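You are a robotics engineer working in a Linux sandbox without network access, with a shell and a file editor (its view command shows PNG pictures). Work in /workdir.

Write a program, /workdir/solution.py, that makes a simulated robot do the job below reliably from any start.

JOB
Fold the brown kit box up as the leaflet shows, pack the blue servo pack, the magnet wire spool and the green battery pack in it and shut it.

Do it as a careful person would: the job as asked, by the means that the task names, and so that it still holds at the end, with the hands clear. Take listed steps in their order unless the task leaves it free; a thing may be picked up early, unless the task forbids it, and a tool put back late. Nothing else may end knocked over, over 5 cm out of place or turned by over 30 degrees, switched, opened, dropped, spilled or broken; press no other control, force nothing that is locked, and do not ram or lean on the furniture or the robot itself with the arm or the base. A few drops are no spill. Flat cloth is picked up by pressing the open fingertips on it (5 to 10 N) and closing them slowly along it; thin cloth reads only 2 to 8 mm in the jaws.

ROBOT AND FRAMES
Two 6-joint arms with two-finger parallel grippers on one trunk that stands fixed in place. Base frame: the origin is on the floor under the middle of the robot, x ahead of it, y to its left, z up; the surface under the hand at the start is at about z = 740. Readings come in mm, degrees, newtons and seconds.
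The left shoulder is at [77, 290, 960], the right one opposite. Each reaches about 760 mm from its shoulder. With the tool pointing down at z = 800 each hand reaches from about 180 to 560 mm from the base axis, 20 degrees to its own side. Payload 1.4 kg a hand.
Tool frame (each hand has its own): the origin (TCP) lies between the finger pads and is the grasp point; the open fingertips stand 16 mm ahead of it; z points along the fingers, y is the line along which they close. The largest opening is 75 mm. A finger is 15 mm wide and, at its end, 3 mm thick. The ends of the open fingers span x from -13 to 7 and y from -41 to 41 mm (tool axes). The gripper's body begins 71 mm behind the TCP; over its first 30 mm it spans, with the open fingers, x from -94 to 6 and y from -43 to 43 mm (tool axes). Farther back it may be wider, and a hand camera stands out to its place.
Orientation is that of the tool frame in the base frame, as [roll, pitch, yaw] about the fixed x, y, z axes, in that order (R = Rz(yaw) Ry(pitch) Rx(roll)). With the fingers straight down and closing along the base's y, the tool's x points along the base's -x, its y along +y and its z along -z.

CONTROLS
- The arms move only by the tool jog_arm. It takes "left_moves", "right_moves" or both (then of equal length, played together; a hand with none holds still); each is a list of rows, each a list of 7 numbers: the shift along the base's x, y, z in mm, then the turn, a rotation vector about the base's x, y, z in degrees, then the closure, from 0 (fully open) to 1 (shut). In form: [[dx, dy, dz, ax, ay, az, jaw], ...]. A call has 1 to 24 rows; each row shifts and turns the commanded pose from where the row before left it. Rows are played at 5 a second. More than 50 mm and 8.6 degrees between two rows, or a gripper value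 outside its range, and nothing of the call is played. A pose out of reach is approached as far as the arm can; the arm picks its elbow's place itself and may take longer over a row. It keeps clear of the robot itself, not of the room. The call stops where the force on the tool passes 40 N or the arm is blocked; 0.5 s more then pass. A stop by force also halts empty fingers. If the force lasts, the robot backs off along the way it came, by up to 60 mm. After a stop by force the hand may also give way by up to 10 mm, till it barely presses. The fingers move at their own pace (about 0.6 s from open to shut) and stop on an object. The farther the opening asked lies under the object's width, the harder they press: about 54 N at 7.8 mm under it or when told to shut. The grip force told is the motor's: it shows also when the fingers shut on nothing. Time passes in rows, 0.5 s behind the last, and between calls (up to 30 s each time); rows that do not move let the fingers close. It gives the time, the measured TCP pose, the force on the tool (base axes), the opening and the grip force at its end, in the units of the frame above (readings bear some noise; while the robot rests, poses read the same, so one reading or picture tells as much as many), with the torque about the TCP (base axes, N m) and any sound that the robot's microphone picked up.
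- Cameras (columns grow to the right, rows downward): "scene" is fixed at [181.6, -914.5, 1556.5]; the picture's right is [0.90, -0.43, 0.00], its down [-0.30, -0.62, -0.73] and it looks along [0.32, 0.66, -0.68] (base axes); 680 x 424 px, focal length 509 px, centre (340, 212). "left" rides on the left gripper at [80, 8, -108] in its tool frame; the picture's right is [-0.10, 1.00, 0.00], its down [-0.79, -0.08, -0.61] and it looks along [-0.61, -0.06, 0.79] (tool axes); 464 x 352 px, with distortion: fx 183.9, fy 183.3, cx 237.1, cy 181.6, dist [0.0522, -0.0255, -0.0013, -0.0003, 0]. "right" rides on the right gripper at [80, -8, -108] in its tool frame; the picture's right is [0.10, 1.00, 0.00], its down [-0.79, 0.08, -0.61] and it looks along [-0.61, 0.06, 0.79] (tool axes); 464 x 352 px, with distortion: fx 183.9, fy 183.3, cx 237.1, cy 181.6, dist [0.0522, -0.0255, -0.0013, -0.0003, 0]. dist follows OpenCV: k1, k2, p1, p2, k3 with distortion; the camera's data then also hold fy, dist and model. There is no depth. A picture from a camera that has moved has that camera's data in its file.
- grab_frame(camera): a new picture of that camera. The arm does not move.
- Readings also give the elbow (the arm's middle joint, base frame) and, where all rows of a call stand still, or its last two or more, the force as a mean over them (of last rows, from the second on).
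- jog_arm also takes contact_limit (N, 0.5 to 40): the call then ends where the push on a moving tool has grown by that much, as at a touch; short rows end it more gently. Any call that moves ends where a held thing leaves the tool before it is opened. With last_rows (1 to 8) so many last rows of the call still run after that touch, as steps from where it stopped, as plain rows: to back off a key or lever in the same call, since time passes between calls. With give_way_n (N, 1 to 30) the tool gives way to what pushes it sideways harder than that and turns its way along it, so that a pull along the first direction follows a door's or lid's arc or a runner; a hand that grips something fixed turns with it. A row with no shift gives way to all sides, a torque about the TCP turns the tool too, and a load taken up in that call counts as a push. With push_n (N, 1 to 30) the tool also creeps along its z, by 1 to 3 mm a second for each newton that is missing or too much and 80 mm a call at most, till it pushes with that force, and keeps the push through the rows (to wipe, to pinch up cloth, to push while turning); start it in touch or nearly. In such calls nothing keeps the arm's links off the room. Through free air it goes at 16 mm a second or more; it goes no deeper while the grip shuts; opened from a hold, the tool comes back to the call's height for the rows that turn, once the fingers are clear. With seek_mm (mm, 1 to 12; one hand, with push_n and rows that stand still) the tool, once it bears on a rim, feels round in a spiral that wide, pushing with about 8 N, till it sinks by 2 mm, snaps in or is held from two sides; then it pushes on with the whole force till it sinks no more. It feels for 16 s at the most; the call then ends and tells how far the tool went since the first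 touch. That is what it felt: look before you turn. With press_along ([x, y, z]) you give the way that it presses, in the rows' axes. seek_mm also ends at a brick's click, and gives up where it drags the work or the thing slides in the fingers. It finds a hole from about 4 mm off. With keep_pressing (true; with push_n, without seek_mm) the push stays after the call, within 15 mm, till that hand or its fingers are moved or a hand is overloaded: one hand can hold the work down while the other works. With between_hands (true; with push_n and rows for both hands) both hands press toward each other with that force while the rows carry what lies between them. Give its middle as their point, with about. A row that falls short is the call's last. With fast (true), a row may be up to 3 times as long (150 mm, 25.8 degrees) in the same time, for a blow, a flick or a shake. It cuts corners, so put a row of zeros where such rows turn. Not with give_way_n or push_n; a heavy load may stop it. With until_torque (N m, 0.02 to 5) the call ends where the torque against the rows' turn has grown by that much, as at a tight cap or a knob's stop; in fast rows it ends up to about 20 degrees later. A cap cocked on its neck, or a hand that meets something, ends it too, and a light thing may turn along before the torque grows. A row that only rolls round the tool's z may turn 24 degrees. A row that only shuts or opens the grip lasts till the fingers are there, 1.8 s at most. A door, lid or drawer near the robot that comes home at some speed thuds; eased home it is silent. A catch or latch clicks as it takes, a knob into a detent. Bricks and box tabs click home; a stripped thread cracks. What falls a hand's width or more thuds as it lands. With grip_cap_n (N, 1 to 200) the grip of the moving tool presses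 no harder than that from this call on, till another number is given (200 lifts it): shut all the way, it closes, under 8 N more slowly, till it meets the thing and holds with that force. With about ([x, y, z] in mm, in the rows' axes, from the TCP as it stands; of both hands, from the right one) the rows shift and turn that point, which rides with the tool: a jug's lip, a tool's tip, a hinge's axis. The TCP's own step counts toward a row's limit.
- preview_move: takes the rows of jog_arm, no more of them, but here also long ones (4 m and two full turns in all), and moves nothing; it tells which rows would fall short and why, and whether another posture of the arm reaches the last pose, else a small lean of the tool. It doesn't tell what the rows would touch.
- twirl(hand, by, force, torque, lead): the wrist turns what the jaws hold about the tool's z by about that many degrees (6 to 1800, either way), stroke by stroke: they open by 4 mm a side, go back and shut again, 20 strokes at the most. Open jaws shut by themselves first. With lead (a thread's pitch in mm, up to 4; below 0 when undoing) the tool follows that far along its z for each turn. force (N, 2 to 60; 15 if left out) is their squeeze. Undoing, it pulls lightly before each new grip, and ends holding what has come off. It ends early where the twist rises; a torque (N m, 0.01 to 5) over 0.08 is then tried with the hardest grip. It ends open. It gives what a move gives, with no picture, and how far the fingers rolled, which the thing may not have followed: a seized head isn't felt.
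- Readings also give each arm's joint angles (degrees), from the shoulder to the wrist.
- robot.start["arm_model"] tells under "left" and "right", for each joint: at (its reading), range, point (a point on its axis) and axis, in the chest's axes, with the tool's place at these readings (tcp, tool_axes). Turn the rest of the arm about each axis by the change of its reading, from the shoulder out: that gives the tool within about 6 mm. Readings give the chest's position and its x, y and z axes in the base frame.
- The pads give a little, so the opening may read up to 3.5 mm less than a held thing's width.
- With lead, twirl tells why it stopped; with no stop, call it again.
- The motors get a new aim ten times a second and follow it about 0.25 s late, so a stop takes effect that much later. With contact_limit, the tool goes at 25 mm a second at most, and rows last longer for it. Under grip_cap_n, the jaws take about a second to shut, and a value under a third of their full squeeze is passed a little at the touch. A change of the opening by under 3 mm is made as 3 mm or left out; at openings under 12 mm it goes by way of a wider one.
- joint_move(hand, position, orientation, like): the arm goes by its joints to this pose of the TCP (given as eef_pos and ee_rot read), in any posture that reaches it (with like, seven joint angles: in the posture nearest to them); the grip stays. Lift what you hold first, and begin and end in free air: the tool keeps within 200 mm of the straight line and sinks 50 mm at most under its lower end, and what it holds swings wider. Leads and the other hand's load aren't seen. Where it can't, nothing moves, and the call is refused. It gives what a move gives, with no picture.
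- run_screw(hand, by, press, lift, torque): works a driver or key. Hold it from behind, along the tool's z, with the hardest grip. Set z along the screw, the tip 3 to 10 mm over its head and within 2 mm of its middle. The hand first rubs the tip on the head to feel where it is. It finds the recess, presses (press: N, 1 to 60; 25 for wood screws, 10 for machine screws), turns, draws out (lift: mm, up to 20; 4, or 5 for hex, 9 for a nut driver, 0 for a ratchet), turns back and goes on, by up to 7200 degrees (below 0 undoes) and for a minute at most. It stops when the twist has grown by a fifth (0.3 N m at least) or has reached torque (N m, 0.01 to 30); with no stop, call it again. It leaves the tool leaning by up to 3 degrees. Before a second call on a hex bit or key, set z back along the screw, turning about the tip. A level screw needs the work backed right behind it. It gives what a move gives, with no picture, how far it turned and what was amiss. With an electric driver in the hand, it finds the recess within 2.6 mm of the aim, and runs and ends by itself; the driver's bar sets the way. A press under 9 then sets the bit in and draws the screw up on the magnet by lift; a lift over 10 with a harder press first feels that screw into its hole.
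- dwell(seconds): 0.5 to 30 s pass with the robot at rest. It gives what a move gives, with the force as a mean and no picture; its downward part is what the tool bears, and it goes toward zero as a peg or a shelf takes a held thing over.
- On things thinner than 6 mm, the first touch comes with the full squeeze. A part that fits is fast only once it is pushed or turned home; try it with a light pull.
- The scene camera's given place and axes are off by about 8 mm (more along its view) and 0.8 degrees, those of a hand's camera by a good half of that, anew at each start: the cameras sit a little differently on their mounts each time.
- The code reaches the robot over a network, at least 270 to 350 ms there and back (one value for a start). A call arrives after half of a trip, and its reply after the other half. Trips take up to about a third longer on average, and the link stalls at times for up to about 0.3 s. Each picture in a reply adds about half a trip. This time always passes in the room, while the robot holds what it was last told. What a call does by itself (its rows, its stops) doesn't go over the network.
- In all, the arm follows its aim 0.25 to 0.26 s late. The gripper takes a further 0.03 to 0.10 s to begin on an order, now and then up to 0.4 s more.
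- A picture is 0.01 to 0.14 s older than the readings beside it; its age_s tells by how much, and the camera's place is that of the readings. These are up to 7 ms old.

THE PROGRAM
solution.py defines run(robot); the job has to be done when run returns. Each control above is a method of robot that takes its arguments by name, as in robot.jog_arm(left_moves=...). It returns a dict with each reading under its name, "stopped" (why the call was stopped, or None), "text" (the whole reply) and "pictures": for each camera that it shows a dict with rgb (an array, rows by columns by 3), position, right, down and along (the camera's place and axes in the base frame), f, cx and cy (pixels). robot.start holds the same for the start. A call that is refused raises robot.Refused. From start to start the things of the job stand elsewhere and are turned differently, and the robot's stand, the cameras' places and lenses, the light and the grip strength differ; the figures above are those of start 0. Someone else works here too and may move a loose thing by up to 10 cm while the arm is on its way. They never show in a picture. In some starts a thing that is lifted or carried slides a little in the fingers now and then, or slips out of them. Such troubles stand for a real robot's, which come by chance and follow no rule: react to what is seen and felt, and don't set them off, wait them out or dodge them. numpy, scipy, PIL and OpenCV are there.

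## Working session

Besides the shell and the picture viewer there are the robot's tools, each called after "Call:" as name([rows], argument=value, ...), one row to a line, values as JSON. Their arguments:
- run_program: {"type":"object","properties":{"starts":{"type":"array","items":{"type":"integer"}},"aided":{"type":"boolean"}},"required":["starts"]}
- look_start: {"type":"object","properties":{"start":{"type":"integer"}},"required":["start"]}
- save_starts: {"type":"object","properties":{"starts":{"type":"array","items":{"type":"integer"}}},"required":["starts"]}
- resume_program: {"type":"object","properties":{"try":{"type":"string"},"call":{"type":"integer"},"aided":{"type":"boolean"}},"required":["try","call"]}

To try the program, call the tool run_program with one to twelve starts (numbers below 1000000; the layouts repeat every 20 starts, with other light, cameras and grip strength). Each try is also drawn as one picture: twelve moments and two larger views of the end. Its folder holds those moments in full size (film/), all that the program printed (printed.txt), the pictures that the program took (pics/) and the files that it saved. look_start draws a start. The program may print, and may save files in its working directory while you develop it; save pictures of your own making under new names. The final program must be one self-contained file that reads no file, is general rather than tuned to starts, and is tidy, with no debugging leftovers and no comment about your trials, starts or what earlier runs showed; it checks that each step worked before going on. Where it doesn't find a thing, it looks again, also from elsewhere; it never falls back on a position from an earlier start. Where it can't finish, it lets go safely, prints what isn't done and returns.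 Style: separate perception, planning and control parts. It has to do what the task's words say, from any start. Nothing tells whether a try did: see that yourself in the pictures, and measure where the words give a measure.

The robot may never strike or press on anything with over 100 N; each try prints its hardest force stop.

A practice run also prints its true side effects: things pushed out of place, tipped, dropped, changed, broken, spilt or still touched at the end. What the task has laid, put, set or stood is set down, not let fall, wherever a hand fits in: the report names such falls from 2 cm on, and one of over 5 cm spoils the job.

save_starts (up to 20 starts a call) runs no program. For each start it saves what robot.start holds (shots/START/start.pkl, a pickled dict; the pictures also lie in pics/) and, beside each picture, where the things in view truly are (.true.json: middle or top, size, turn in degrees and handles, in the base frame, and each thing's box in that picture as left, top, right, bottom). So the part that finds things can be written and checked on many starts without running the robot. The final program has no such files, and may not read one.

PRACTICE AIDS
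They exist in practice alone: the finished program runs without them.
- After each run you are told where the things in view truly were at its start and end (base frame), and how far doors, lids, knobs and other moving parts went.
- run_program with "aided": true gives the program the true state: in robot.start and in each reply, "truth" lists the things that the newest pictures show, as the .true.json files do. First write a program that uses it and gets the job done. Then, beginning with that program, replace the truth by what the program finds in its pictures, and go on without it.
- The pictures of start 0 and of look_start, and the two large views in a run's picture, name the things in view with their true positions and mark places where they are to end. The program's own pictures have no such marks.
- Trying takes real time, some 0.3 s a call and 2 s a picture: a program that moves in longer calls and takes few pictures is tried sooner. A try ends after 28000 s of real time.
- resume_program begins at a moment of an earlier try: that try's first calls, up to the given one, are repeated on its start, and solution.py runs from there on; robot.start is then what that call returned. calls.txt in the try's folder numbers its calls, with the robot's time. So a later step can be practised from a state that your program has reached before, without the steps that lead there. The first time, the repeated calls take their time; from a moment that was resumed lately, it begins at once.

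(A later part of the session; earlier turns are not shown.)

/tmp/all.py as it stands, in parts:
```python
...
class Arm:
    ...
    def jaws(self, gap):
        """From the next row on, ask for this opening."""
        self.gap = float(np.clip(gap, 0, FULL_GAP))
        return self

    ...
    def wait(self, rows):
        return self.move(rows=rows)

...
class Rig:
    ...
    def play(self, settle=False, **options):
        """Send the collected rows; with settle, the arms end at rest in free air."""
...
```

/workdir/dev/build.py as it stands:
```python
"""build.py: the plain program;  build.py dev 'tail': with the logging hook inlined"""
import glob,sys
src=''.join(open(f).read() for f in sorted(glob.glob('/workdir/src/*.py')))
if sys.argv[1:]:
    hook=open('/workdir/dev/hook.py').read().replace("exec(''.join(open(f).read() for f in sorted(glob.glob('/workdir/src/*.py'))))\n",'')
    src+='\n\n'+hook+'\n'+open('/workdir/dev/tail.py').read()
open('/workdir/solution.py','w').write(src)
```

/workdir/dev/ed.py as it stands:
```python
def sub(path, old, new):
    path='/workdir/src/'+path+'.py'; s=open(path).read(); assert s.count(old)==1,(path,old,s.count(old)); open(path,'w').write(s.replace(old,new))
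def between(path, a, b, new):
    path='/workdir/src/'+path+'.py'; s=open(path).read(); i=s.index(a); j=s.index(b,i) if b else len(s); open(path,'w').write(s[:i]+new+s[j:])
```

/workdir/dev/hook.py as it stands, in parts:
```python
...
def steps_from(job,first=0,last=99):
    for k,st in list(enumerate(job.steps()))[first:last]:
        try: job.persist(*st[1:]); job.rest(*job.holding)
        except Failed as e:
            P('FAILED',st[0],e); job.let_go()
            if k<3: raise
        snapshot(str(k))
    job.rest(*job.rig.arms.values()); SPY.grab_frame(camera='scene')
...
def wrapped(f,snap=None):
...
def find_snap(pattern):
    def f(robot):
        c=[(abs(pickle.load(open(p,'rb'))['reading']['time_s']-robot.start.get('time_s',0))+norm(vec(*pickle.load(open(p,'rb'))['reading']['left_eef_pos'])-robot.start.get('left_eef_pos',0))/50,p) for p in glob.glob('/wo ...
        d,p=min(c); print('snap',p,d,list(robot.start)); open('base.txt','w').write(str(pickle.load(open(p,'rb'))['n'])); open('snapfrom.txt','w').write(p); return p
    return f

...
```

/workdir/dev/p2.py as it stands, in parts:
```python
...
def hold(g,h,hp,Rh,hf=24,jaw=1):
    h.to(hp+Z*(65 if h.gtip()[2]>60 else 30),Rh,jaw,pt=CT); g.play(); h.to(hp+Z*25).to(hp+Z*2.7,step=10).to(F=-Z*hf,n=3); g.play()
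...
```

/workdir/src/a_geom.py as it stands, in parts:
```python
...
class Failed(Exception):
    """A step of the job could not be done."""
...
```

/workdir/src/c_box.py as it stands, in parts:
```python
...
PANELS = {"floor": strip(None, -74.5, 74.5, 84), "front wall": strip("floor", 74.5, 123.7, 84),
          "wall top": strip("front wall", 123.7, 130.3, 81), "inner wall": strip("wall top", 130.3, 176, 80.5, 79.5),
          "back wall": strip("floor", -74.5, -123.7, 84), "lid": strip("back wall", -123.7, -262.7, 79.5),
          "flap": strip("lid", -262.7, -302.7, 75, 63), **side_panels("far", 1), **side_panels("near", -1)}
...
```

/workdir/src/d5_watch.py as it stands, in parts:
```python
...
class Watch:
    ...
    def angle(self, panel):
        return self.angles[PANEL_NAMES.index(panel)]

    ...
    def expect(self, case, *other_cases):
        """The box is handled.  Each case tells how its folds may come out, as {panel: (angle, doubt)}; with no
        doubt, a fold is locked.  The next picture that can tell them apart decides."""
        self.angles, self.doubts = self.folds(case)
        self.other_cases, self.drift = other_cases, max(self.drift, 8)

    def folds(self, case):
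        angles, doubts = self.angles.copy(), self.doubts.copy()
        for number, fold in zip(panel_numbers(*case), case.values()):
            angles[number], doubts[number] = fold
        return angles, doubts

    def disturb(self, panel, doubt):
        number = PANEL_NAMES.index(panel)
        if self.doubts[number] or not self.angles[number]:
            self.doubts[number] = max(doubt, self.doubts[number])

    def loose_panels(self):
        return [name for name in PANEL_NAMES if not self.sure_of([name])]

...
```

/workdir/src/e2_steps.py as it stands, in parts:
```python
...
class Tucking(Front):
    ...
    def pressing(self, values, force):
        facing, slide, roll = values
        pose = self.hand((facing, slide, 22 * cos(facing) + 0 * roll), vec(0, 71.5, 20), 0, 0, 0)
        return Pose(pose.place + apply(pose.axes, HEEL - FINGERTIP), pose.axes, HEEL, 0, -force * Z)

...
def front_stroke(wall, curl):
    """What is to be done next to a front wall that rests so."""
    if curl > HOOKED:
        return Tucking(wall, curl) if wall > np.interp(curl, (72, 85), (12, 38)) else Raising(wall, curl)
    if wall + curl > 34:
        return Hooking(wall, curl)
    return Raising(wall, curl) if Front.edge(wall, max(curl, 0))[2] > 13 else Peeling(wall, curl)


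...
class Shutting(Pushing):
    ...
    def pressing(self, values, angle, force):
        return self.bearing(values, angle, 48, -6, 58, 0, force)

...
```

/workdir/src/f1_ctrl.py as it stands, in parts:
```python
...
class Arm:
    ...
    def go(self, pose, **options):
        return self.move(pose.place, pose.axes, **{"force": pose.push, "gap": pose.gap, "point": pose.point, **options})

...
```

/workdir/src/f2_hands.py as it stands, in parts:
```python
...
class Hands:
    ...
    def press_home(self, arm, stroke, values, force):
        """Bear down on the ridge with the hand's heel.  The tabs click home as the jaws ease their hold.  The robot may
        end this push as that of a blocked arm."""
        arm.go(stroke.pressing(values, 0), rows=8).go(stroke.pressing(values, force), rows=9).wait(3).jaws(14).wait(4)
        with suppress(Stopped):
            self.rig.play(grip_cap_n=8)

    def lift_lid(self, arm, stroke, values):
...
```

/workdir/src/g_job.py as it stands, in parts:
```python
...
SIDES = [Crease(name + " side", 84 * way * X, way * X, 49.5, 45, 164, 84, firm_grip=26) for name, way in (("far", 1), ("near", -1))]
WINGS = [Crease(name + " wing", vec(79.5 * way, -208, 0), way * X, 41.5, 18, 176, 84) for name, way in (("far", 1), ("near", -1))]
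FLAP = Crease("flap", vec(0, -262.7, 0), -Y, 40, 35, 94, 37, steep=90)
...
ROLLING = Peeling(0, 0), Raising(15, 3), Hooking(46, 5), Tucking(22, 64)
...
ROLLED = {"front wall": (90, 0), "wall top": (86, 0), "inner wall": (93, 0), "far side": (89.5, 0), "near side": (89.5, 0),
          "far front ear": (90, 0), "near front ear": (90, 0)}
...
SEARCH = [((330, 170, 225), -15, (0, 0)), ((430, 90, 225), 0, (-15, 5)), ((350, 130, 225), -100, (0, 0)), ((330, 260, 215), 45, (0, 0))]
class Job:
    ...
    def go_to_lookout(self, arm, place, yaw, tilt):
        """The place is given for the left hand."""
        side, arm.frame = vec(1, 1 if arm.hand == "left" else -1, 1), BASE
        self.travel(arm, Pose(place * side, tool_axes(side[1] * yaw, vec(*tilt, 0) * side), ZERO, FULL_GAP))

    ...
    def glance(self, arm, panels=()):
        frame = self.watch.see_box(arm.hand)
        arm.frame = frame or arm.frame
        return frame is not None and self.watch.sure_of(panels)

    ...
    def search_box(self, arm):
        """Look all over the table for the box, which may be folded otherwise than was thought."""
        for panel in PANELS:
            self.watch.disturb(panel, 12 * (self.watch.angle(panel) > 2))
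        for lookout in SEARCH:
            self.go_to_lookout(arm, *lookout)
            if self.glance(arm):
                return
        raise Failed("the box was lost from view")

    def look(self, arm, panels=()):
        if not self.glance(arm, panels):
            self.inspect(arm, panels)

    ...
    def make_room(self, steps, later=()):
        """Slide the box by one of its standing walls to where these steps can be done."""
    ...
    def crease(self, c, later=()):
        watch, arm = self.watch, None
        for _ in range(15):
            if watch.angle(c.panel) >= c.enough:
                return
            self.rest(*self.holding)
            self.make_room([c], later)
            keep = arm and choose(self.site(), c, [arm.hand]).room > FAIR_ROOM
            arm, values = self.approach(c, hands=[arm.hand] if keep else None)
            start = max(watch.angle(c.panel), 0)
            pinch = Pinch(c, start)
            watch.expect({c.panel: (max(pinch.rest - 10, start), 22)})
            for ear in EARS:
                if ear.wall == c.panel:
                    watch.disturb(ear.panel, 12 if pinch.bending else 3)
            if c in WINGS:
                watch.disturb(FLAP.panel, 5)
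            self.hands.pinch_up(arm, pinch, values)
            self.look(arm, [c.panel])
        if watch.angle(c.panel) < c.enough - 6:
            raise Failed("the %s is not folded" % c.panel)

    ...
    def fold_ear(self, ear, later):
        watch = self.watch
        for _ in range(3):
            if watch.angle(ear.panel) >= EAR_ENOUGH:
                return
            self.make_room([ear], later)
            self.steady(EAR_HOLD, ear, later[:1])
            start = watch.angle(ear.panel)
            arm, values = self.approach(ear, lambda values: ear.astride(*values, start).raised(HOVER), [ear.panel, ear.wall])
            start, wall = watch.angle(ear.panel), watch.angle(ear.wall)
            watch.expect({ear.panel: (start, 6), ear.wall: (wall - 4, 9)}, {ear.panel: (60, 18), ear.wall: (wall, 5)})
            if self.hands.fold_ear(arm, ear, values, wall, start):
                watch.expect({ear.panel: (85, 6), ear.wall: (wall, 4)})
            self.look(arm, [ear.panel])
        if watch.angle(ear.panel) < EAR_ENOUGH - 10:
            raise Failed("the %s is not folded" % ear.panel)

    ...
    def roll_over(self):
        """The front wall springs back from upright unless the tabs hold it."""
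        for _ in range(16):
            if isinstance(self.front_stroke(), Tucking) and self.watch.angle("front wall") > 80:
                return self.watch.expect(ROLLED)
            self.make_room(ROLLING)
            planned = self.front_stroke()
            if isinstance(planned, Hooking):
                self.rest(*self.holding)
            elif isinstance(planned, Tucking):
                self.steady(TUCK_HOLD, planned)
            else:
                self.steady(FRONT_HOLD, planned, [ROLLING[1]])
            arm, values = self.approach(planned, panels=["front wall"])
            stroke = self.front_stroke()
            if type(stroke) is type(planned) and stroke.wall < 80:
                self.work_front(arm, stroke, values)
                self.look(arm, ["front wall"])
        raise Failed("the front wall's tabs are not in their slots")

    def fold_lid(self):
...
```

```bash
cd /workdir; cp -r src old/src_c22a; cat > /tmp/e1.py <<'EOF'
exec(open('/workdir/dev/ed.py').read())
sub('g_job','''41.5, 18, 176, 84) for name''','''41.5, 18, 176, 84, steep=48) for name''')
sub('g_job','''                if ear.wall == c.panel:
                    watch.disturb(ear.panel, 12 if pinch.bending else 3)
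''','''                if ear.wall == c.panel and pinch.bending:
                    watch.expect({ear.panel: (min(watch.angle(ear.panel), -14), 15)})
''')
sub('g_job','''        for panel in PANELS:
            self.watch.disturb(panel, 12 * (self.watch.angle(panel) > 2))
        for lookout in SEARCH:
            self.go_to_lookout(arm, *lookout)
            if self.glance(arm):
                return
        raise Failed("the box was lost from view")
''','''        for doubt in (12, 24):
            self.watch.doubt_folds(doubt)
            for lookout in SEARCH:
                self.go_to_lookout(arm, *lookout)
                if self.glance(arm):
                    return
        raise Failed("the box was lost from view")
''')
sub('d5_watch','''    def loose_panels(self):''','''    def doubt_folds(self, doubt):
        """Widen the doubt of all folds that have been touched and aren't locked, so that it also takes in the other cases."""
        angles, doubts = map(np.array, zip(*[self.folds(case) for case in ({}, *self.other_cases)]))
        self.angles, self.other_cases = angles.mean(0), ()
        self.doubts = np.maximum(doubts.max(0), doubt * doubts.any(0)) + np.ptp(angles, axis=0) / 4

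    def loose_panels(self):''')
sub('g_job','''{ear.panel: (start, 6), ear.wall''','''{ear.panel: (start - 8, 14), ear.wall''')
sub('e2_steps','np.interp(curl, (72, 85), (12, 38))','np.interp(curl, (83, 96), (9, 38))')
sub('g_job','''        for _ in range(16):
            if isinstance(self.front_stroke(), Tucking) and self.watch.angle("front wall") > 80:
                return self.watch.expect(ROLLED)
            self.make_room(ROLLING)
''','''        for attempt in range(17):
            if isinstance(self.front_stroke(), Tucking) and self.watch.angle("front wall") > 80:
                return self.watch.expect(ROLLED)
            if attempt == 16:
                raise Failed("the front wall's tabs are not in their slots")
            self.make_room(ROLLING)
''')
sub('g_job','''                self.look(arm, ["front wall"])
        raise Failed("the front wall's tabs are not in their slots")
''','''                self.look(arm, ["front wall"])
''')
sub('f2_hands','''        """Bear down on the ridge with the hand's heel.  The tabs click home as the jaws ease their hold.  The robot may
        end this push as that of a blocked arm."""
        arm.go(stroke.pressing(values, 0), rows=8).go(stroke.pressing(values, force), rows=9).wait(3).jaws(14).wait(4)
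        with suppress(Stopped):
            self.rig.play(grip_cap_n=8)
''','''        """Bear down on the ridge with the hand's heel.  The tabs click home as the jaws ease their hold.  If the robot
        ends this push as that of a blocked arm, a lighter one follows."""
        for push in (force, force - 6):
            arm.go(stroke.pressing(values, 0), rows=8).go(stroke.pressing(values, push), rows=9).wait(3).jaws(14).wait(4)
            with suppress(Stopped):
                return self.rig.play(grip_cap_n=8)
''')
EOF
python /tmp/e1.py; cat dev/hook.py; cat src/e1_room.py
```

```text
"""development wrapper: builds the program from src/, logs, and compares with the truth"""
import sys,glob,pickle,time,traceback
exec(''.join(open(f).read() for f in sorted(glob.glob('/workdir/src/*.py'))))
np.set_printoptions(precision=1,suppress=True,linewidth=220)
def tname(n):
    n=n.replace('brown kit box','').strip()
    return {'':'floor','lid flap':'flap'}.get(n,n.replace('left','far').replace('right','near').replace('lid wing','wing'))
SHORT=dict(zip(PANEL_NAMES,'floor fw wt iw bw lid flap fs ffe fbe fwg ns nfe nbe nwg'.split()))
TIME_UP=1400
class TimeUp(BaseException): pass
class Spy:
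    def __init__(s,robot):
        s.robot=robot; s.start=robot.start; s.Refused=robot.Refused; s.T={}; s.log=[]; s.n=0; s.time=0; s.take('start',{},robot.start)
    def take(s,k,kw,r):
        s.seen={tname(t['name']):t for t in r.get('truth',[])}; s.T.update(s.seen); s.log.append((k,kw,r)); s.time=r.get('time_s',s.time)
        ex=[(a,v) for a,v in r.items() if not any(a.endswith(x) for x in ['_pos','_rot','_force','_torque','_width',' angles','_elbow','position','axes',' force']) and a not in ('text','truth','pictures','time_s','arm_model') and v is not None and 'joints allow' not in a and 'so far' not in a and 'left the tool' not in str(v)]
        if ex and k in('jog_arm','joint_move','dwell') and not r.get('stopped'): P('NOTE',str(ex)[:130])
        return r
    def __getattr__(s,k):
        def f(**kw):
            if s.time>TIME_UP: raise TimeUp()
            s.n+=1; return s.take(k,kw,getattr(s.robot,k)(**kw))
        return f
    def frame(s):
        b=s.T.get('floor'); return b and Frame(vec(*b['centre'][:2],740),wrap(b['yaw']+180))
SPY=JOB=None; VERBOSE=set(); STACK=[]; BASEN=0
def P(*a): print('%d/%.0f'%(SPY.n+BASEN,SPY.time) if SPY else '',*a)
def F(f): return '(%.0f,%.0f,%.0f)'%(*f.origin[:2],f.yaw)
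def truth(names=None): return ' '.join('%s=%.0f'%(SHORT[n],t['now']) for n,t in SPY.seen.items() if 'now' in t and abs(t['now'])>1.5 and (names is None or n in names))
def tpart(p,inbox):
    t=SPY.T.get(p.name)
    if not t: return ''
    f=Frame(vec(*t['centre']),t.get('yaw',0)); return F(SPY.frame().relative(f) if inbox else f)+('' if t['centre'][2]<758 else 'z%.0f'%t['centre'][2])
def patch_(cls,name,after=None,before=None):
    f=getattr(cls,name) if cls else globals()[name]
    def g(*a,**k):
        ctx=before(*a,**k) if before else None; STACK.append(name); t=time.process_time()
        try: r=f(*a,**k)
        finally: STACK.pop()
        if after: after(r,ctx,time.process_time()-t,*a,**k)
        return r
    setattr(cls,name,g) if cls else globals().__setitem__(name,g)
def _see(r,d0,t,w,hand):
    s=LAST[0]; tf=SPY.frame(); tr=lambda n:SPY.seen.get(n,{}).get('now')
    folds=' '.join('%s %.0f%s(%.0f)'%(SHORT[n],w.angles[k],'' if tr(n) is None else '/%.0f'%tr(n),w.doubts[k]) for k,n in enumerate(PANEL_NAMES) if d0[k]>KNOWN or (tr(n) is not None and abs(tr(n)-w.angles[k])>7))
    P(' see',hand[0],'m%.2f/%.0f'%(s.match,s.support),'NONE' if r is None else F(w.frame)+' z%+.0f'%(r.origin[2]-740),'T'+F(tf) if tf else '',folds)
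LAST=[None]
patch_(BoxFit,'solve',lambda r,*a,**k:LAST.__setitem__(0,r if LAST[0] is None or r.match>=LAST[0].match else LAST[0]))
patch_(Watch,'see_box',_see,lambda w,h:(LAST.__setitem__(0,None),w.doubts.copy())[1])
patch_(Watch,'survey',lambda r,c,t,w,*a:P('survey',r,F(w.frame),'T'+F(SPY.frame()) if SPY.frame() else '',[(p.name[:4],F(f)) for p,f in w.places.items()],[c.offsets for c in w.chains.values()],'%.0fs'%t))
patch_(Watch,'see_parts',lambda r,c,t,w,h,ps:P(' parts',h[0],' '.join('%s %s T%s'%(p.name[:4],(F(w.packed[p])+'in' if p in w.packed else F(r[p])) if p in r else '-',tpart(p,p in w.packed)) for p in ps)))
patch_(Watch,'find_packed',lambda r,c,t,w,h,p:P(' inside',p.name[:4],F(r[0]),'fit %.2f'%r[1],'T'+tpart(p,True)))
patch_(Watch,'see_load',lambda r,c,t,*a:P(' load',r.round(0)))
patch_(None,'choose_station',lambda r,c,t,site,o,steps,later=():r and P('station',F(site.frame),'->',F(r),'%.0f>%.0f'%tuple(rate_stations(site,steps,vec(*[(*f.origin[:2],f.yaw) for f in (site.frame,r)]))),'%.0fs'%t))
CH=[None]
patch_(None,'choose',lambda r,*a,**k:CH.__setitem__(0,r)); patch_(None,'plan_carry',lambda r,*a,**k:CH.__setitem__(0,r[1]))
patch_(Job,'let_go',None,lambda j:P('LETGO'))
def _stroke(name):
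    def before(h,arm,*a):
        st=CH[0]; P(name.upper(),getattr(getattr(a[0],'crease',a[0]),'panel',getattr(a[0],'name','')) if a else '',arm.hand[0],' '.join('%.0f'%v if np.ndim(v)==0 and not isinstance(v,tuple) else str([getattr(u,'panel',np.round(u) if isinstance(u,float) else u) for u in v]).replace('np.float64','') for v in st.values) if st else '','room %.0f'%st.room if st else '',*['%.0f'%x for x in a[2:] if isinstance(x,(float,bool,np.bool_,int))])
    patch_(Hands,name,None,before)
for n in vars(Hands).copy():
    if n not in('withdraw','push_lid','let_go','plant','follow','descend') and n[0]!='_': _stroke(n)
def _play(r,arms,t,rig,*a,**k):
    if VERBOSE&set(STACK) and 'travel' not in STACK:
        for x in arms: P('    %s g%s e%s F%s w%.0f/%.0f'%(x.hand[0],x.goal.round(0),(x.tip-x.goal).round(0),x.felt.round(0),x.width,x.gap),truth(WATCHED))
WATCHED=None
patch_(Rig,'play',_play,lambda rig,*a,**k:[x for x in rig.arms.values() if x.rows]); patch_(Rig,'travel')
def snapshot(tag):
    w,rig=JOB.watch,JOB.rig; rb=w.robot; w.robot=rig.robot=None
    import copy
    st=dict(n=SPY.n+BASEN,T=SPY.T,cams={h:(c.chain.offsets,c.mount.place,c.mount.axes,c.stated.place,c.stated.axes) for h,c in w.cameras.items()},pal={h:vars(p) for h,p in w.palettes.items()},
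        frame=vars(w.frame),drift=w.drift,angles=w.angles.copy(),doubts=w.doubts.copy(),clutter=w.clutter[0].distance<0,places={p.name:vars(f) for p,f in w.places.items()},packed={p.name:vars(f) for p,f in w.packed.items()},
        arms={h:dict(lag_up=a.lag_up,lag_down=a.lag_down,command=a.command,gap=a.gap,rest=a in JOB.resting) for h,a in rig.arms.items()},reading={k:v for k,v in rig.reading.items() if k!='pictures'},
        latest={h:{k:v for k,v in vars(p).items() if k!='eye'} for h,p in w.latest.items()})
    w.robot=rig.robot=rb; pickle.dump(st,open('snap_%s.pkl'%tag,'wb')); P('== snapshot',tag)
def restore(robot,path):
    global BASEN
    st=pickle.load(open(path,'rb')); BASEN=st['n']; SPY.T={**st['T'],**SPY.T}
    HandCamera.__init__=lambda s,hand,start:(setattr(s,'hand',hand),setattr(s,'chain',Chain(hand,st['cams'][hand][0])),setattr(s,'mount',Eye(*st['cams'][hand][1:3])),setattr(s,'stated',Eye(*st['cams'][hand][3:])))[0]
    robot.start={**st['reading'],**robot.start}; job=Job(robot); w=job.watch
    w.palettes={h:Palette(**p) for h,p in st['pal'].items()}; w.frame=Frame(**st['frame']); w.drift,w.angles,w.doubts=st['drift'],st['angles'],st['doubts']; w.clutter=[Slab(st['clutter'],CLUTTER_HEIGHT)]
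    w.places={p:Frame(**st['places'][p.name]) for p in PARTS if p.name in st['places']}
    w.packed={p:Frame(**st['packed'][p.name]) for p in PARTS if p.name in st.get('packed',{})}
    for h,d in st['latest'].items(): w.latest[h]=p=Picture.__new__(Picture); vars(p).update(d)
    for h,d in st['arms'].items():
        a=job.rig[h]; a.take_up(d['command']); a.lag_up,a.lag_down,a.gap=d['lag_up'],d['lag_down'],d['gap']; a.frame=w.frame
        if d['rest']: job.resting.add(a)
    return job
def steps_from(job,first=0,last=99):
    for k,st in list(enumerate(job.steps()))[first:last]:
        try: job.persist(*st[1:]); job.rest(*job.holding)
        except Failed as e:
            P('FAILED',st[0],e); job.let_go()
            if k<3: raise
        snapshot(str(k))
    job.rest(*job.rig.arms.values()); SPY.grab_frame(camera='scene')
_Stopped=Stopped.__init__
def _st(s,*a): _Stopped(s,*a); P('STOP',str(a)[:110])
Stopped.__init__=_st
def wrapped(f,snap=None):
    def run(robot):
        global SPY,JOB
        sys.stdout=open('out.txt','w',buffering=1); SPY=Spy(robot)
        try: JOB=restore(SPY,snap(robot) if callable(snap) else snap) if snap else Job(SPY); f(JOB)
        except (Stopped,Failed,TimeUp) as e: P('ABORT',repr(e)[:300])
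        except Exception: P('CRASH',traceback.format_exc()[-1500:])
        finally:
            P('end',truth(),'cpu %.0f'%time.process_time()); pickle.dump(SPY.log,open('log.pkl','wb'))
    return run
patch_(Hands,'squeeze_front',lambda r,n,t,h,arm,*a:P('  squeezed',r,'n%d w%.1f'%(SPY.n-n,arm.width),arm.tip.round(0)),lambda *a:SPY.n)
patch_(Hands,'tuck_front',lambda r,*a:P('  clicked',r))
patch_(Hands,'plant',lambda r,n,t,h,arm,p,v:P('  plant want %.0f aim %.0f got %.0f n%d F%s'%(p.inside,*r,SPY.n-n,arm.felt.round(0))),lambda *a:SPY.n)

def find_snap(pattern):
    def f(robot):
        c=[(abs(pickle.load(open(p,'rb'))['reading']['time_s']-robot.start.get('time_s',0))+norm(vec(*pickle.load(open(p,'rb'))['reading']['left_eef_pos'])-robot.start.get('left_eef_pos',0))/50,p) for p in glob.glob('/workdir/runs/'+pattern)]
        d,p=min(c); print('snap',p,d,list(robot.start)); open('base.txt','w').write(str(pickle.load(open(p,'rb'))['n'])); open('snapfrom.txt','w').write(p); return p
    return f

NT={}
def lim(n,k):
    def f(*a):
        NT[n]=NT.get(n,0)+1
        if NT[n]>k: raise Failed('enough')
    patch_(Hands,n,None,f)


# =====================================================================================================
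# Planning: room for the arms
# =====================================================================================================

HOVER = 72.0           # height at which a fingertip clears the walls
AMPLE_ROOM, FAIR_ROOM, LEAST_ROOM = 24.0, 10.0, -12.0
MOST_LEAD = 110.0      # the robot takes an aim much farther from the tool than this for a blocked arm
REST = {"left": (vec(290, 345, 925), tool_axes(0)), "right": (vec(290, -345, 925), tool_axes(0))}
NOTHING = np.zeros((0, 3))


def other_hand(hand):
    return "left" if hand == "right" else "right"


@dataclass
class Site:
    """The arms, the frame in which poses are given, and what is in the way."""
    chains: dict
    frame: Frame
    slabs: list


@dataclass
class Pose:
    """A point of the hand at a place, where it pushes with a force.  load outlines a part between the jaws."""
    place: np.ndarray
    axes: np.ndarray
    point: np.ndarray
    gap: float = 0.0
    force: np.ndarray = None
    load: np.ndarray = None

    @property
    def push(self):
        return ZERO if self.force is None else self.force

    def raised(self, height):
        return Pose(self.place * vec(1, 1, 0) + height * Z, self.axes, self.point, self.gap)

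    def backed(self, way):
        """Drawn back along the fingers."""
        return Pose(self.place - way * self.axes[..., 2], self.axes, self.point, self.gap)

    def tool(self, frame):
        """The TCP's pose in the base frame."""
        return frame.to_base(self.place - apply(self.axes, self.point)), frame.axes @ self.axes

    def moved(self, old, new):
        """This pose of the old frame, given in the new one."""
        return Pose(new.from_base(old.to_base(self.place)), turn(Z, old.yaw - new.yaw) @ self.axes, self.point, self.gap)


@dataclass
class Stance:
    """A hand, the values chosen for its step, the room that is left, and the balls that its arm passes through."""
    hand: str
    values: tuple
    room: float
    balls: np.ndarray


class Step:
    """Something that a hand does.  poses(kind, *values) lists poses that it passes through; each value has a range
    (least, best, most, the room that it is worth to stay at the best)."""
    hands, kinds, ranges = HANDS, (0, 180), ()

    def poses(self, kind, *values):
        raise NotImplementedError

    def obstacles(self, frame):
        """What only gets in the way while the step lasts."""
        return []

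    def cost(self, values):
        low, best, high, worth = vec(*self.ranges).T
        return (worth * ((values - best) / np.maximum(high - best, best - low)) ** 2).sum(-1)


def finger_point(axes, direction, gap):
    """The tip (tool frame) of the finger that stands on this side of the hand."""
    side = np.sign(np.sum(axes[..., 1] * direction, -1))
    return FINGERTIP + side[..., None] * Y * gap / 2


def finger_outline(gap):
    """Points on the wedge-shaped fingers, in the tool frame; the first two are their tips."""
    return vec(*[FINGERTIP + side * (gap / 2 + 2) * Y for side in (-1, 1)],
               *[(7 - share * 1.15 * h, side * (gap / 2 + back * (3 + 0.36 * h)), 16 - h)
                 for share, step in ((0, 14), (0.5, 14), (1, 4)) for h in range(14, 87, step) for side in (-1, 1) for back in (0, 1)])


def room_to_slabs(slabs, points, radii=0.0):
    return reduce(np.minimum, [(slab.room(points) - radii).min(-1) for slab in slabs], np.full(points.shape[:-2], 99.0))


def arm_clearance(slabs, position, axes, outline, balls):
    """How far an arm and the outline of its hand stay from the slabs and, but for the fingertips, from the table."""
    points = np.concatenate([position[..., None, :] + outline @ np.swapaxes(axes, -1, -2), balls[..., BEHIND_FINGERS, :]], -2)
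    radii = np.r_[np.zeros(len(outline)), BALLS[BEHIND_FINGERS, 4]]
    return np.minimum(room_to_slabs(slabs, points, radii), (points[..., 2] - radii - TABLE_Z)[..., 2:].min(-1))


def assess(site, hand, pose):
    """The room that a pose leaves, and the balls that outline the arm as it is aimed and as it stands."""
    chain, (position, axes) = site.chains[hand], pose.tool(site.frame)
    q, reach = chain.solve(position, axes)
    aim = q + chain.deflection(q, site.frame.to_base(pose.place), apply(site.frame.axes, pose.push))
    balls = chain.balls(np.stack([aim, q]))
    clearance = arm_clearance(site.slabs, position, axes, finger_outline(pose.gap), balls[1])
    if pose.load is not None:
        clearance = np.minimum(clearance, room_to_slabs(site.slabs, site.frame.to_base(pose.load)))
    lead = norm(chain.tcp(aim)[0] - position)
    rooms = [reach + 10, joint_room(aim), *room_to_shelf(balls), AMPLE_ROOM + (MOST_LEAD - 15 - lead) / 4, 12 + 2 * clearance]
    return np.min(rooms, 0), balls


def room_for(site, step, hand, kind, values, avoid=()):
    """The room that a step leaves for a stack of values; avoid lists the other arm's balls in its poses."""
    rooms, balls = zip(*[assess(site, hand, pose) for pose in step.poses(kind, *values.T)])
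    rooms += tuple(room_between(own, other[:, None]).min(0) for own in balls for other in avoid)
    return np.minimum(reduce(np.minimum, rooms), AMPLE_ROOM)


def choose(site, step, hands=None, avoid=()):
    """The stance that suits a step best."""
    site = Site(site.chains, site.frame, site.slabs + step.obstacles(site.frame))
    low, _, high, _ = vec(*step.ranges).T
    options = [(*search(lambda values: room_for(site, step, hand, kind, values, avoid) - step.cost(values), low, high, 20 + 20 * len(low)),
                hand, kind) for hand in hands or step.hands for kind in step.kinds]
    found, _, hand, kind = max(options, key=lambda option: option[1])
    values = (kind, *map(np.asarray, found))
    return Stance(hand, values, room_for(site, step, hand, kind, found[None], avoid)[0],
                  np.array([assess(site, hand, pose)[1] for pose in step.poses(*values)]))


def rate_stations(site, steps, stations):
    """How well the worst of some steps could be done with the box at each station (x, y, yaw)."""
    site = Site(site.chains, station_frame(stations), site.slabs)
    merits = [np.full(len(stations), AMPLE_ROOM)]
    for step in steps:
        low, _, high, _ = vec(*step.ranges).T
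        shares = np.stack([np.arange(12) / 11, (np.arange(12) * 0.382 + 0.5) % 1], -1)
        values = low + (high - low) * shares[:, ::-1][:, -len(low):]
        merits.append(np.max([room_for(site, step, hand, kind, values) - step.cost(values)
                              for hand in step.hands for kind in step.kinds], (0, 2)))
    return np.min(merits, 0)


def station_frame(stations):
    return Frame((stations * vec(1, 1, 0) + TABLE_Z * Z)[..., None, :], stations[..., 2:])


def choose_station(site, outline, steps, later=()):
    """A frame to which the box can be slid, with more room for steps and if it may be for later ones; None if
    it is best left where it is."""
    here = np.r_[site.frame.origin[:2], site.frame.yaw][None]

    def free(stations, count):
        path = site.frame.toward(station_frame(stations), vec(0, 0.25, 0.5, 0.75, 1)[:, None, None])
        rooms = np.array([room_to_slabs([slab], path.to_base(outline)) for slab in site.slabs])
        return stations[((rooms.min(1) > np.minimum(rooms[:, 0], 2) - 3) & (rooms[:, -1] > 2)).all(0)][:count]

    def merit(stations):
        way = site.frame.apart(station_frame(stations))[:, 0]
        return rate_stations(site, steps, stations) + 0.3 * np.maximum(rate_stations(site, later, stations), -10) - way / 80

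    if rate_stations(site, steps, here)[0] >= FAIR_ROOM:
        return None
    random = np.random.default_rng(0)
    stations = np.vstack([here, free(random.uniform((280, -130, -25), (440, 160, 35), (4000, 3)), 70)])
    best = stations[np.argsort(-merit(stations))[:5]]
    stations = np.vstack([here, best, free(best[random.integers(len(best), size=300)] + random.normal(size=(300, 3)) * (10, 14, 4), 45)])
    merits = merit(stations)
    x, y, yaw = stations[merits.argmax()]
    return Frame(vec(x, y, TABLE_Z), yaw) if merits.max() > merits[0] + 3 else None


def plan_route(site, hand, start, goal, other, outline):
    """Postures that lead from start to goal, over the slabs and around the other arm's balls; None if there are
    none.  outline holds the points of the fingers and of what they carry."""
    chain, lifts = site.chains[hand], np.arange(0, 170, 12.0)
    rest = chain.joints(*REST[hand])
    routes = []
    for via in ([], [(start + goal + 2 * rest) / 4], [np.r_[(goal + rest)[:3] / 2, goal[3:]]], [rest]):
        corners = [start, *via, goal]
        position, axes = chain.tcp(np.vstack([np.linspace(a, b, 14, endpoint=False) for a, b in zip(corners, corners[1:])] + [goal]))
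        way = np.r_[0, np.cumsum(norm(np.diff(position, axis=0)))]
        q, reach = chain.solve(position + scaled(Z, lifts)[:, None], axes)
        balls = chain.balls(q)
        clearance = arm_clearance(site.slabs, position + scaled(Z, lifts)[:, None], axes, outline, balls)
        wanted = 4 + 14 * ramp(np.minimum(way, way[-1] - way), 10, 70)
        rooms = np.min([reach + 18, room_between(balls, other), room_to_shelf(balls) + 4, 12 + 2 * (clearance - wanted)], 0)
        needed = lifts[np.minimum(rooms, 12).argmax(0)]
        lift = (needed - 0.8 * np.maximum(np.abs(way - way[:, None]) - 15, 0)).max(1)
        room = rooms[np.searchsorted(lifts, lift - 1), np.arange(len(way))][2:-2].min()
        routes.append((min(room, 12) - way[-1] / 300, room, np.vstack([chain.joints(position + scaled(Z, lift), axes), goal])))
        if room >= 12:
            break
    _, room, route = max(routes, key=lambda option: option[0])
    return route if room > LEAST_ROOM else None


def viewpoints(site, hand, spot, other, stands=((0, 105), (80, 125), (60, 205))):
    """Poses from which a hand's camera can look at a spot, with the fingertips so far back from it and so high."""
    poses = [Pose(spot * vec(1, 1, 0) + apply(turn(Z, yaw), vec(-back, 0, height)), tool_axes(yaw), FINGERTIP, FULL_GAP)
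             for yaw in range(-140, 141, 40) for back, height in stands]
    rated = [(pose, *assess(site, hand, pose)) for pose in poses]
    return [pose for pose, room, balls in rated if min(room - 8, room_between(balls[1], other) + 4) > FAIR_ROOM]
```

```bash
cd /workdir; cp dev/tail.py dev/tail_full.py; cat > dev/tail.py <<'EOF'
TIME_UP=700
WATCHED=['lid','flap','back wall']
def run(robot):
    wrapped(lambda j: steps_from(j,2,3), find_snap('084_start33/snap_1.pkl'))(robot)
EOF
python dev/build.py dev; sed -n 117,121p runs/084_start33/calls.txt | cut -c1-150
```

```text
117 271.7 s jog_arm
118 275.2 s jog_arm
119 275.6 s grab_frame
120 282.6 s jog_arm
121 283.0 s grab_frame
```

Call:
resume_program(try="084_start33", call=119, aided=true)

```text
start 33: the program ran to its end; ended at 411 s after 46 calls; force stops 0; side effects: none; picture: runs/085_start33/film.png
truly, at the start (base frame, mm): brown kit box middle [409.0, 85.0, 741.0], turned 178.0 degrees; blue servo pack middle [617.0, 92.0, 752.0], turned 72.0 degrees; brown kit box inside top [409.0, 84.0, 743.0], turned 178.0 degrees; magnet wire spool middle [667.0, -18.0, 751.0], turned 49.0 degrees; green battery pack middle [644.0, -118.0, 751.0], turned -139.0 degrees; brown kit box right lid wing middle [305.0, -107.0, 741.0], turned to 0.0 degrees (shut 90.0, open 0.0); brown kit box lid middle [403.0, -108.0, 741.0], turned to 0.0 degrees (shut 90.0, open 0.0); brown kit box right front ear middle [304.0, 190.0, 741.0], turned to -0.0 degrees (shut 90.0, open 0.0); brown kit box right side middle [301.0, 89.0, 741.0], turned to -0.0 degrees (shut 90.0, open 0.0); brown kit box lid flap middle [400.0, -197.0, 741.0], turned to 0.0 degrees (shut 90.0, open 0.0); brown kit box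 right back ear middle [298.0, -10.0, 741.0], turned to 0.0 degrees (shut 90.0, open 0.0); brown kit box back wall middle [406.0, -14.0, 741.0], turned to -0.0 degrees (shut 90.0, open 0.0); brown kit box front wall middle [413.0, 185.0, 741.0], turned to -0.0 degrees (shut 90.0, open 0.0); brown kit box wall top middle [414.0, 213.0, 741.0], turned to -0.0 degrees (shut 90.0, open 0.0); brown kit box inner wall middle [415.0, 240.0, 741.0], turned to 0.0 degrees (shut 90.0, open 0.0); brown kit box left lid wing middle [501.0, -114.0, 741.0], turned to 0.0 degrees (shut 90.0, open 0.0)
truly, at the end (base frame, mm): brown kit box middle [395.0, 32.0, 742.0], turned 175.0 degrees; blue servo pack middle [617.0, 92.0, 752.0], turned 72.0 degrees; brown kit box inside top [395.0, 31.0, 743.0], turned 175.0 degrees; magnet wire spool middle [667.0, -18.0, 751.0], turned 49.0 degrees; green battery pack middle [644.0, -118.0, 751.0], turned -139.0 degrees; brown kit box inner wall middle [408.0, 186.0, 741.0], turned to 0.4 degrees (shut 90.0, open 0.0); brown kit box wall top middle [405.0, 159.0, 742.0], turned to -0.4 degrees (shut 90.0, open 0.0); brown kit box front wall middle [403.0, 131.0, 742.0], turned to 0.0 degrees (shut 90.0, open 0.0); brown kit box right back ear middle [284.0, -51.0, 765.0], turned to -42.0 degrees (shut 90.0, open 0.0); brown kit box right side middle [310.0, 39.0, 766.0], turned to 87.2 degrees (shut 90.0, open 0.0); brown kit box back wall middle [387.0, -67.0, 741.0], turned to 0.0 degrees (shut 90.0, open 0.0); brown kit box left front ear middle [495.0, 124.0, 766.0], turned to -11.6 degrees (shut 90.0, open 0.0); brown kit box right front ear middle [298.0, 134.0, 765.0], turned to -41.9 degrees (shut 90.0, open 0.0); brown kit box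 left back ear middle [447.0, -45.0, 768.0], turned to 87.3 degrees (shut 90.0, open 0.0); brown kit box left side middle [481.0, 25.0, 766.0], turned to 85.7 degrees (shut 90.0, open 0.0); brown kit box lid middle [379.0, -160.0, 742.0], turned to 0.0 degrees (shut 90.0, open 0.0)
truly, parts that move: brown kit box right lid wing turns from 90 (shut) to 0 (open) degrees: 0 at the start, 0 to 0.3 on the way, 0.3 at the end; brown kit box lid turns from 90 (shut) to 0 (open) degrees: 0 at the start, -0.2 to 0.2 on the way, 0 at the end; brown kit box right front ear turns from 90 (shut) to 0 (open) degrees: -0 at the start, -78.8 to 0.1 on the way, -41.9 at the end; brown kit box right side turns from 90 (shut) to 0 (open) degrees: -0 at the start, -0 to 162.2 on the way, 87.2 at the end; brown kit box lid flap turns from 90 (shut) to 0 (open) degrees: 0 at the start, 0 to 103 on the way, 53.4 at the end; brown kit box right back ear turns from 90 (shut) to 0 (open) degrees: 0 at the start, -78.9 to 0.2 on the way, -42 at the end; brown kit box back wall turns from 90 (shut) to 0 (open) degrees: -0 at the start, -1.8 to 0.2 on the way, 0 at the end; brown kit box front wall turns from 90 (shut) to 0 (open) degrees: -0 at the start, -3.7 to 0.3 on the way, 0 at the end
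```

```bash
cd /workdir; cut -c1-220 runs/085_start33/out.txt | tail -52
```

```text
snap /workdir/runs/084_start33/snap_1.pkl 0.40565685424952636 ['stopped', 'text', 'time_s', 'left_eef_pos', 'left_ee_rot', 'left_contact_force', 'left_ft_torque', 'left_gripper_width', 'left_finger_force', 'left_joint an
119/276 station (421,114,22) -> (398,33,-5) -97>18 3s
121/282  see l m0.93/83 (426,112,22) z+1 T(419,112,22) nfe 3/-42(4) nbe 7/-42(6)
121/282 TOW  l ['near side', (102.0), 0] -0 0 room 24
125/293  see l m0.89/73 (400,33,-4) z+7 T(395,31,-5) ns 101/88(2) nfe 3/-42(4) nbe 7/-42(5)
127/301  see l m0.93/89 (406,35,-4) z+1 T(395,31,-5) ns 101/88(2) nfe 1/-42(2) nbe 7(5)
127/301 PRESS_DOWN  l 135 -8 11 20 -3 7 room 24
130/309  see r m0.69/62 (404,31,-5) z-0 T(396,31,-5) ns 101/88(2) nfe 1/-42(2) nbe 6(4)
130/309 FOLD_EAR far back ear r 90 0 room 7 87 -13
135/325  see r m0.95/80 (402,33,-4) z+2 T(395,31,-5) fbe 82/83(2) nfe 1/-42(2) nbe 6/-42(4)
137/328  see r m0.77/77 (404,34,-4) z+1 T(395,31,-5) nfe 1/-42(2) nbe 6/-42(4)
137/328 FOLD_EAR far back ear r 90 0 room 13 87 82
142/343  see r m0.99/82 (403,33,-4) z+1 T(396,31,-5) fbe 86/87(2) ns 102/88(2) nfe 1/-42(2) nbe 6/-42(4)
144/348  see r m0.91/71 (406,37,-4) z+1 T(396,31,-5) ns 102/88(2) nfe 1/-42(2) nbe 3/-42(2)
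144/348 FOLD_EAR near back ear r -90 23 room 24 102 3
149/363  see r m0.88/151 (406,35,-4) z+2 T(396,31,-5) ns 87/88(2) nfe 2/-42(2) nbe -42/-42(2)
151/369  see r m1.00/86 (405,38,-4) z+1 T(396,31,-5) nfe 2/-42(2)
151/369 FOLD_EAR near back ear r -90 23 room 24 88 -42
156/384  see r m0.87/146 (406,35,-4) z+2 T(396,31,-5) ns 87/88(2) nfe 2/-42(2) nbe -42/-42(2)
158/389  see r m1.00/85 (406,38,-4) z+1 T(396,31,-5) nfe 2/-42(2)
158/389 FOLD_EAR near back ear r -90 23 room 24 88 -42
163/404  see r m0.87/147 (406,35,-4) z+2 T(396,31,-5) ns 86/87(2) nfe 3/-42(2) nbe -42/-42(2)
163/404 FAILED folding in the ears the near back ear is not folded
163/404 LETGO
165/411 ABORT Failed('the near back ear is not folded')
165/411 end nbe=-42 ns=87 ffe=-12 fbe=87 nfe=-42 fs=86 cpu 18
```

```bash
cd /workdir; python dev/rp.py 085 33 149 158 ns,nbe | cut -c1-200; python dev/rp.py 085 33 pics 149 151 156; for d in runs/083_* runs/084_*; do grep "FOLD_EAR" $d/out.txt | awk '{printf "%s%s:%s,%s,%s,%s ", substr($3,1,1),substr($4,1,1),$7,$8,$11,$12}'; echo; done
```

```text
fb:90,0,86,-11 nb:-90,37,88,-12 ff:-90,0,85,-11 nf:90,2,88,-12 
fb:90,0,88,-12 nb:-90,22,88,-11 ff:-90,0,88,-12 ff:-90,0,87,82 nf:90,5,86,-11 
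fb:90,0,87,-9 fb:90,0,85,80 nb:-90,0,85,-10 ff:-90,0,87,-8 ff:-90,0,87,82 nf:90,2,86,-10 
fb:90,0,87,-11 fb:90,0,85,83 nb:-90,23,85,-9 ff:-90,0,85,-10 nf:90,0,87,-9 
fb:90,0,91,-7 nb:-90,17,83,-6 ff:-90,0,86,-8 nf:90,43,84,-6 
fb:90,0,86,-10 nb:-90,12,87,-11 ff:-90,0,87,-9 nf:90,14,88,-10 
fb:90,0,87,-12 fb:90,0,86,81 nb:-90,31,87,-10 ff:-90,0,86,-11 nf:90,0,88,-9 
fb:90,0,86,-11 nb:-90,1,88,-10 ff:-90,0,86,-11 nf:90,28,87,-10 
fb:90,0,88,-11 fb:90,0,82,80 nb:-90,29,85,-10 ff:-90,0,84,-11 nf:90,44,87,-9 
fb:90,0,83,-8 nb:-90,17,92,-22 ff:-90,0,88,-7 nf:90,17,85,-21 
fb:90,0,85,-9 fb:90,0,85,82 nb:-90,18,84,-7 ff:-90,0,87,-9 nf:90,17,86,-6 
fb:90,0,87,-10 fb:90,0,83,80 nb:-90,24,86,-10 ff:-90,0,86,-9 nf:90,14,86,-10 
fb:90,0,86,-11 fb:90,0,86,83 nb:-90,24,90,-12 ff:-90,0,86,-10 nf:90,10,88,-11 
fb:90,0,86,-6 nb:-90,18,88,-15 ff:-90,0,86,-6 nf:90,17,88,-14 
fb:90,0,89,-11 nb:-90,35,87,-9 ff:-90,0,86,-11 ff:-90,0,87,82 nf:90,0,88,-9 
fb:90,0,88,-22 nb:-90,35,89,-13 ff:-90,0,85,-22 nf:90,0,89,-14 
fb:90,0,85,-9 nb:-90,27,88,-17 ff:-90,0,85,-8 ff:-90,0,86,82 nf:90,42,87,-16 
fb:90,0,89,-9 fb:90,0,86,81 nb:-90,22,83,-8 ff:-90,0,86,-8 nf:90,14,85,-6 
fb:90,0,87,-8 nb:-90,17,90,-10 ff:-90,0,88,-7 nf:90,9,86,-11 
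fb:90,0,90,-7 nb:-90,29,84,-7 ff:-90,0,86,-7 ff:-90,0,86,82 nf:90,0,84,-5 
fb:90,0,87,-13 fb:90,0,87,83 nb:-90,23,102,2 
fb:90,0,89,-13 fb:90,0,84,80 nb:-90,33,89,-11 ff:-90,0,85,-13 nf:90,0,87,-9 
fb:90,0,89,-8 nb:-90,36,87,-10 ff:-90,0,86,-9 ff:-90,0,87,82 nf:90,41,87,-10 
fb:90,0,90,-8 fb:90,0,86,83 nb:-90,25,86,-9 ff:-90,0,87,-9 nf:90,6,87,-8 Traceback (most recent call last):
  File "/workdir/dev/rp.py", line 14, in <module>
    sn=sorted(glob.glob(d+'/snap_*.pkl')); off={h:pickle.load(open(sn[0],'rb'))['cams'][h][0] for h in HANDS} if sn else pickle.load(open(d+'/off.pkl','rb'))
                                                                                                                                     ~~~~^^^^^^^^^^^^^^^^^^^
FileNotFoundError: [Errno 2] No such file or directory: '/workdir/runs/085_start33/off.pkl'
```

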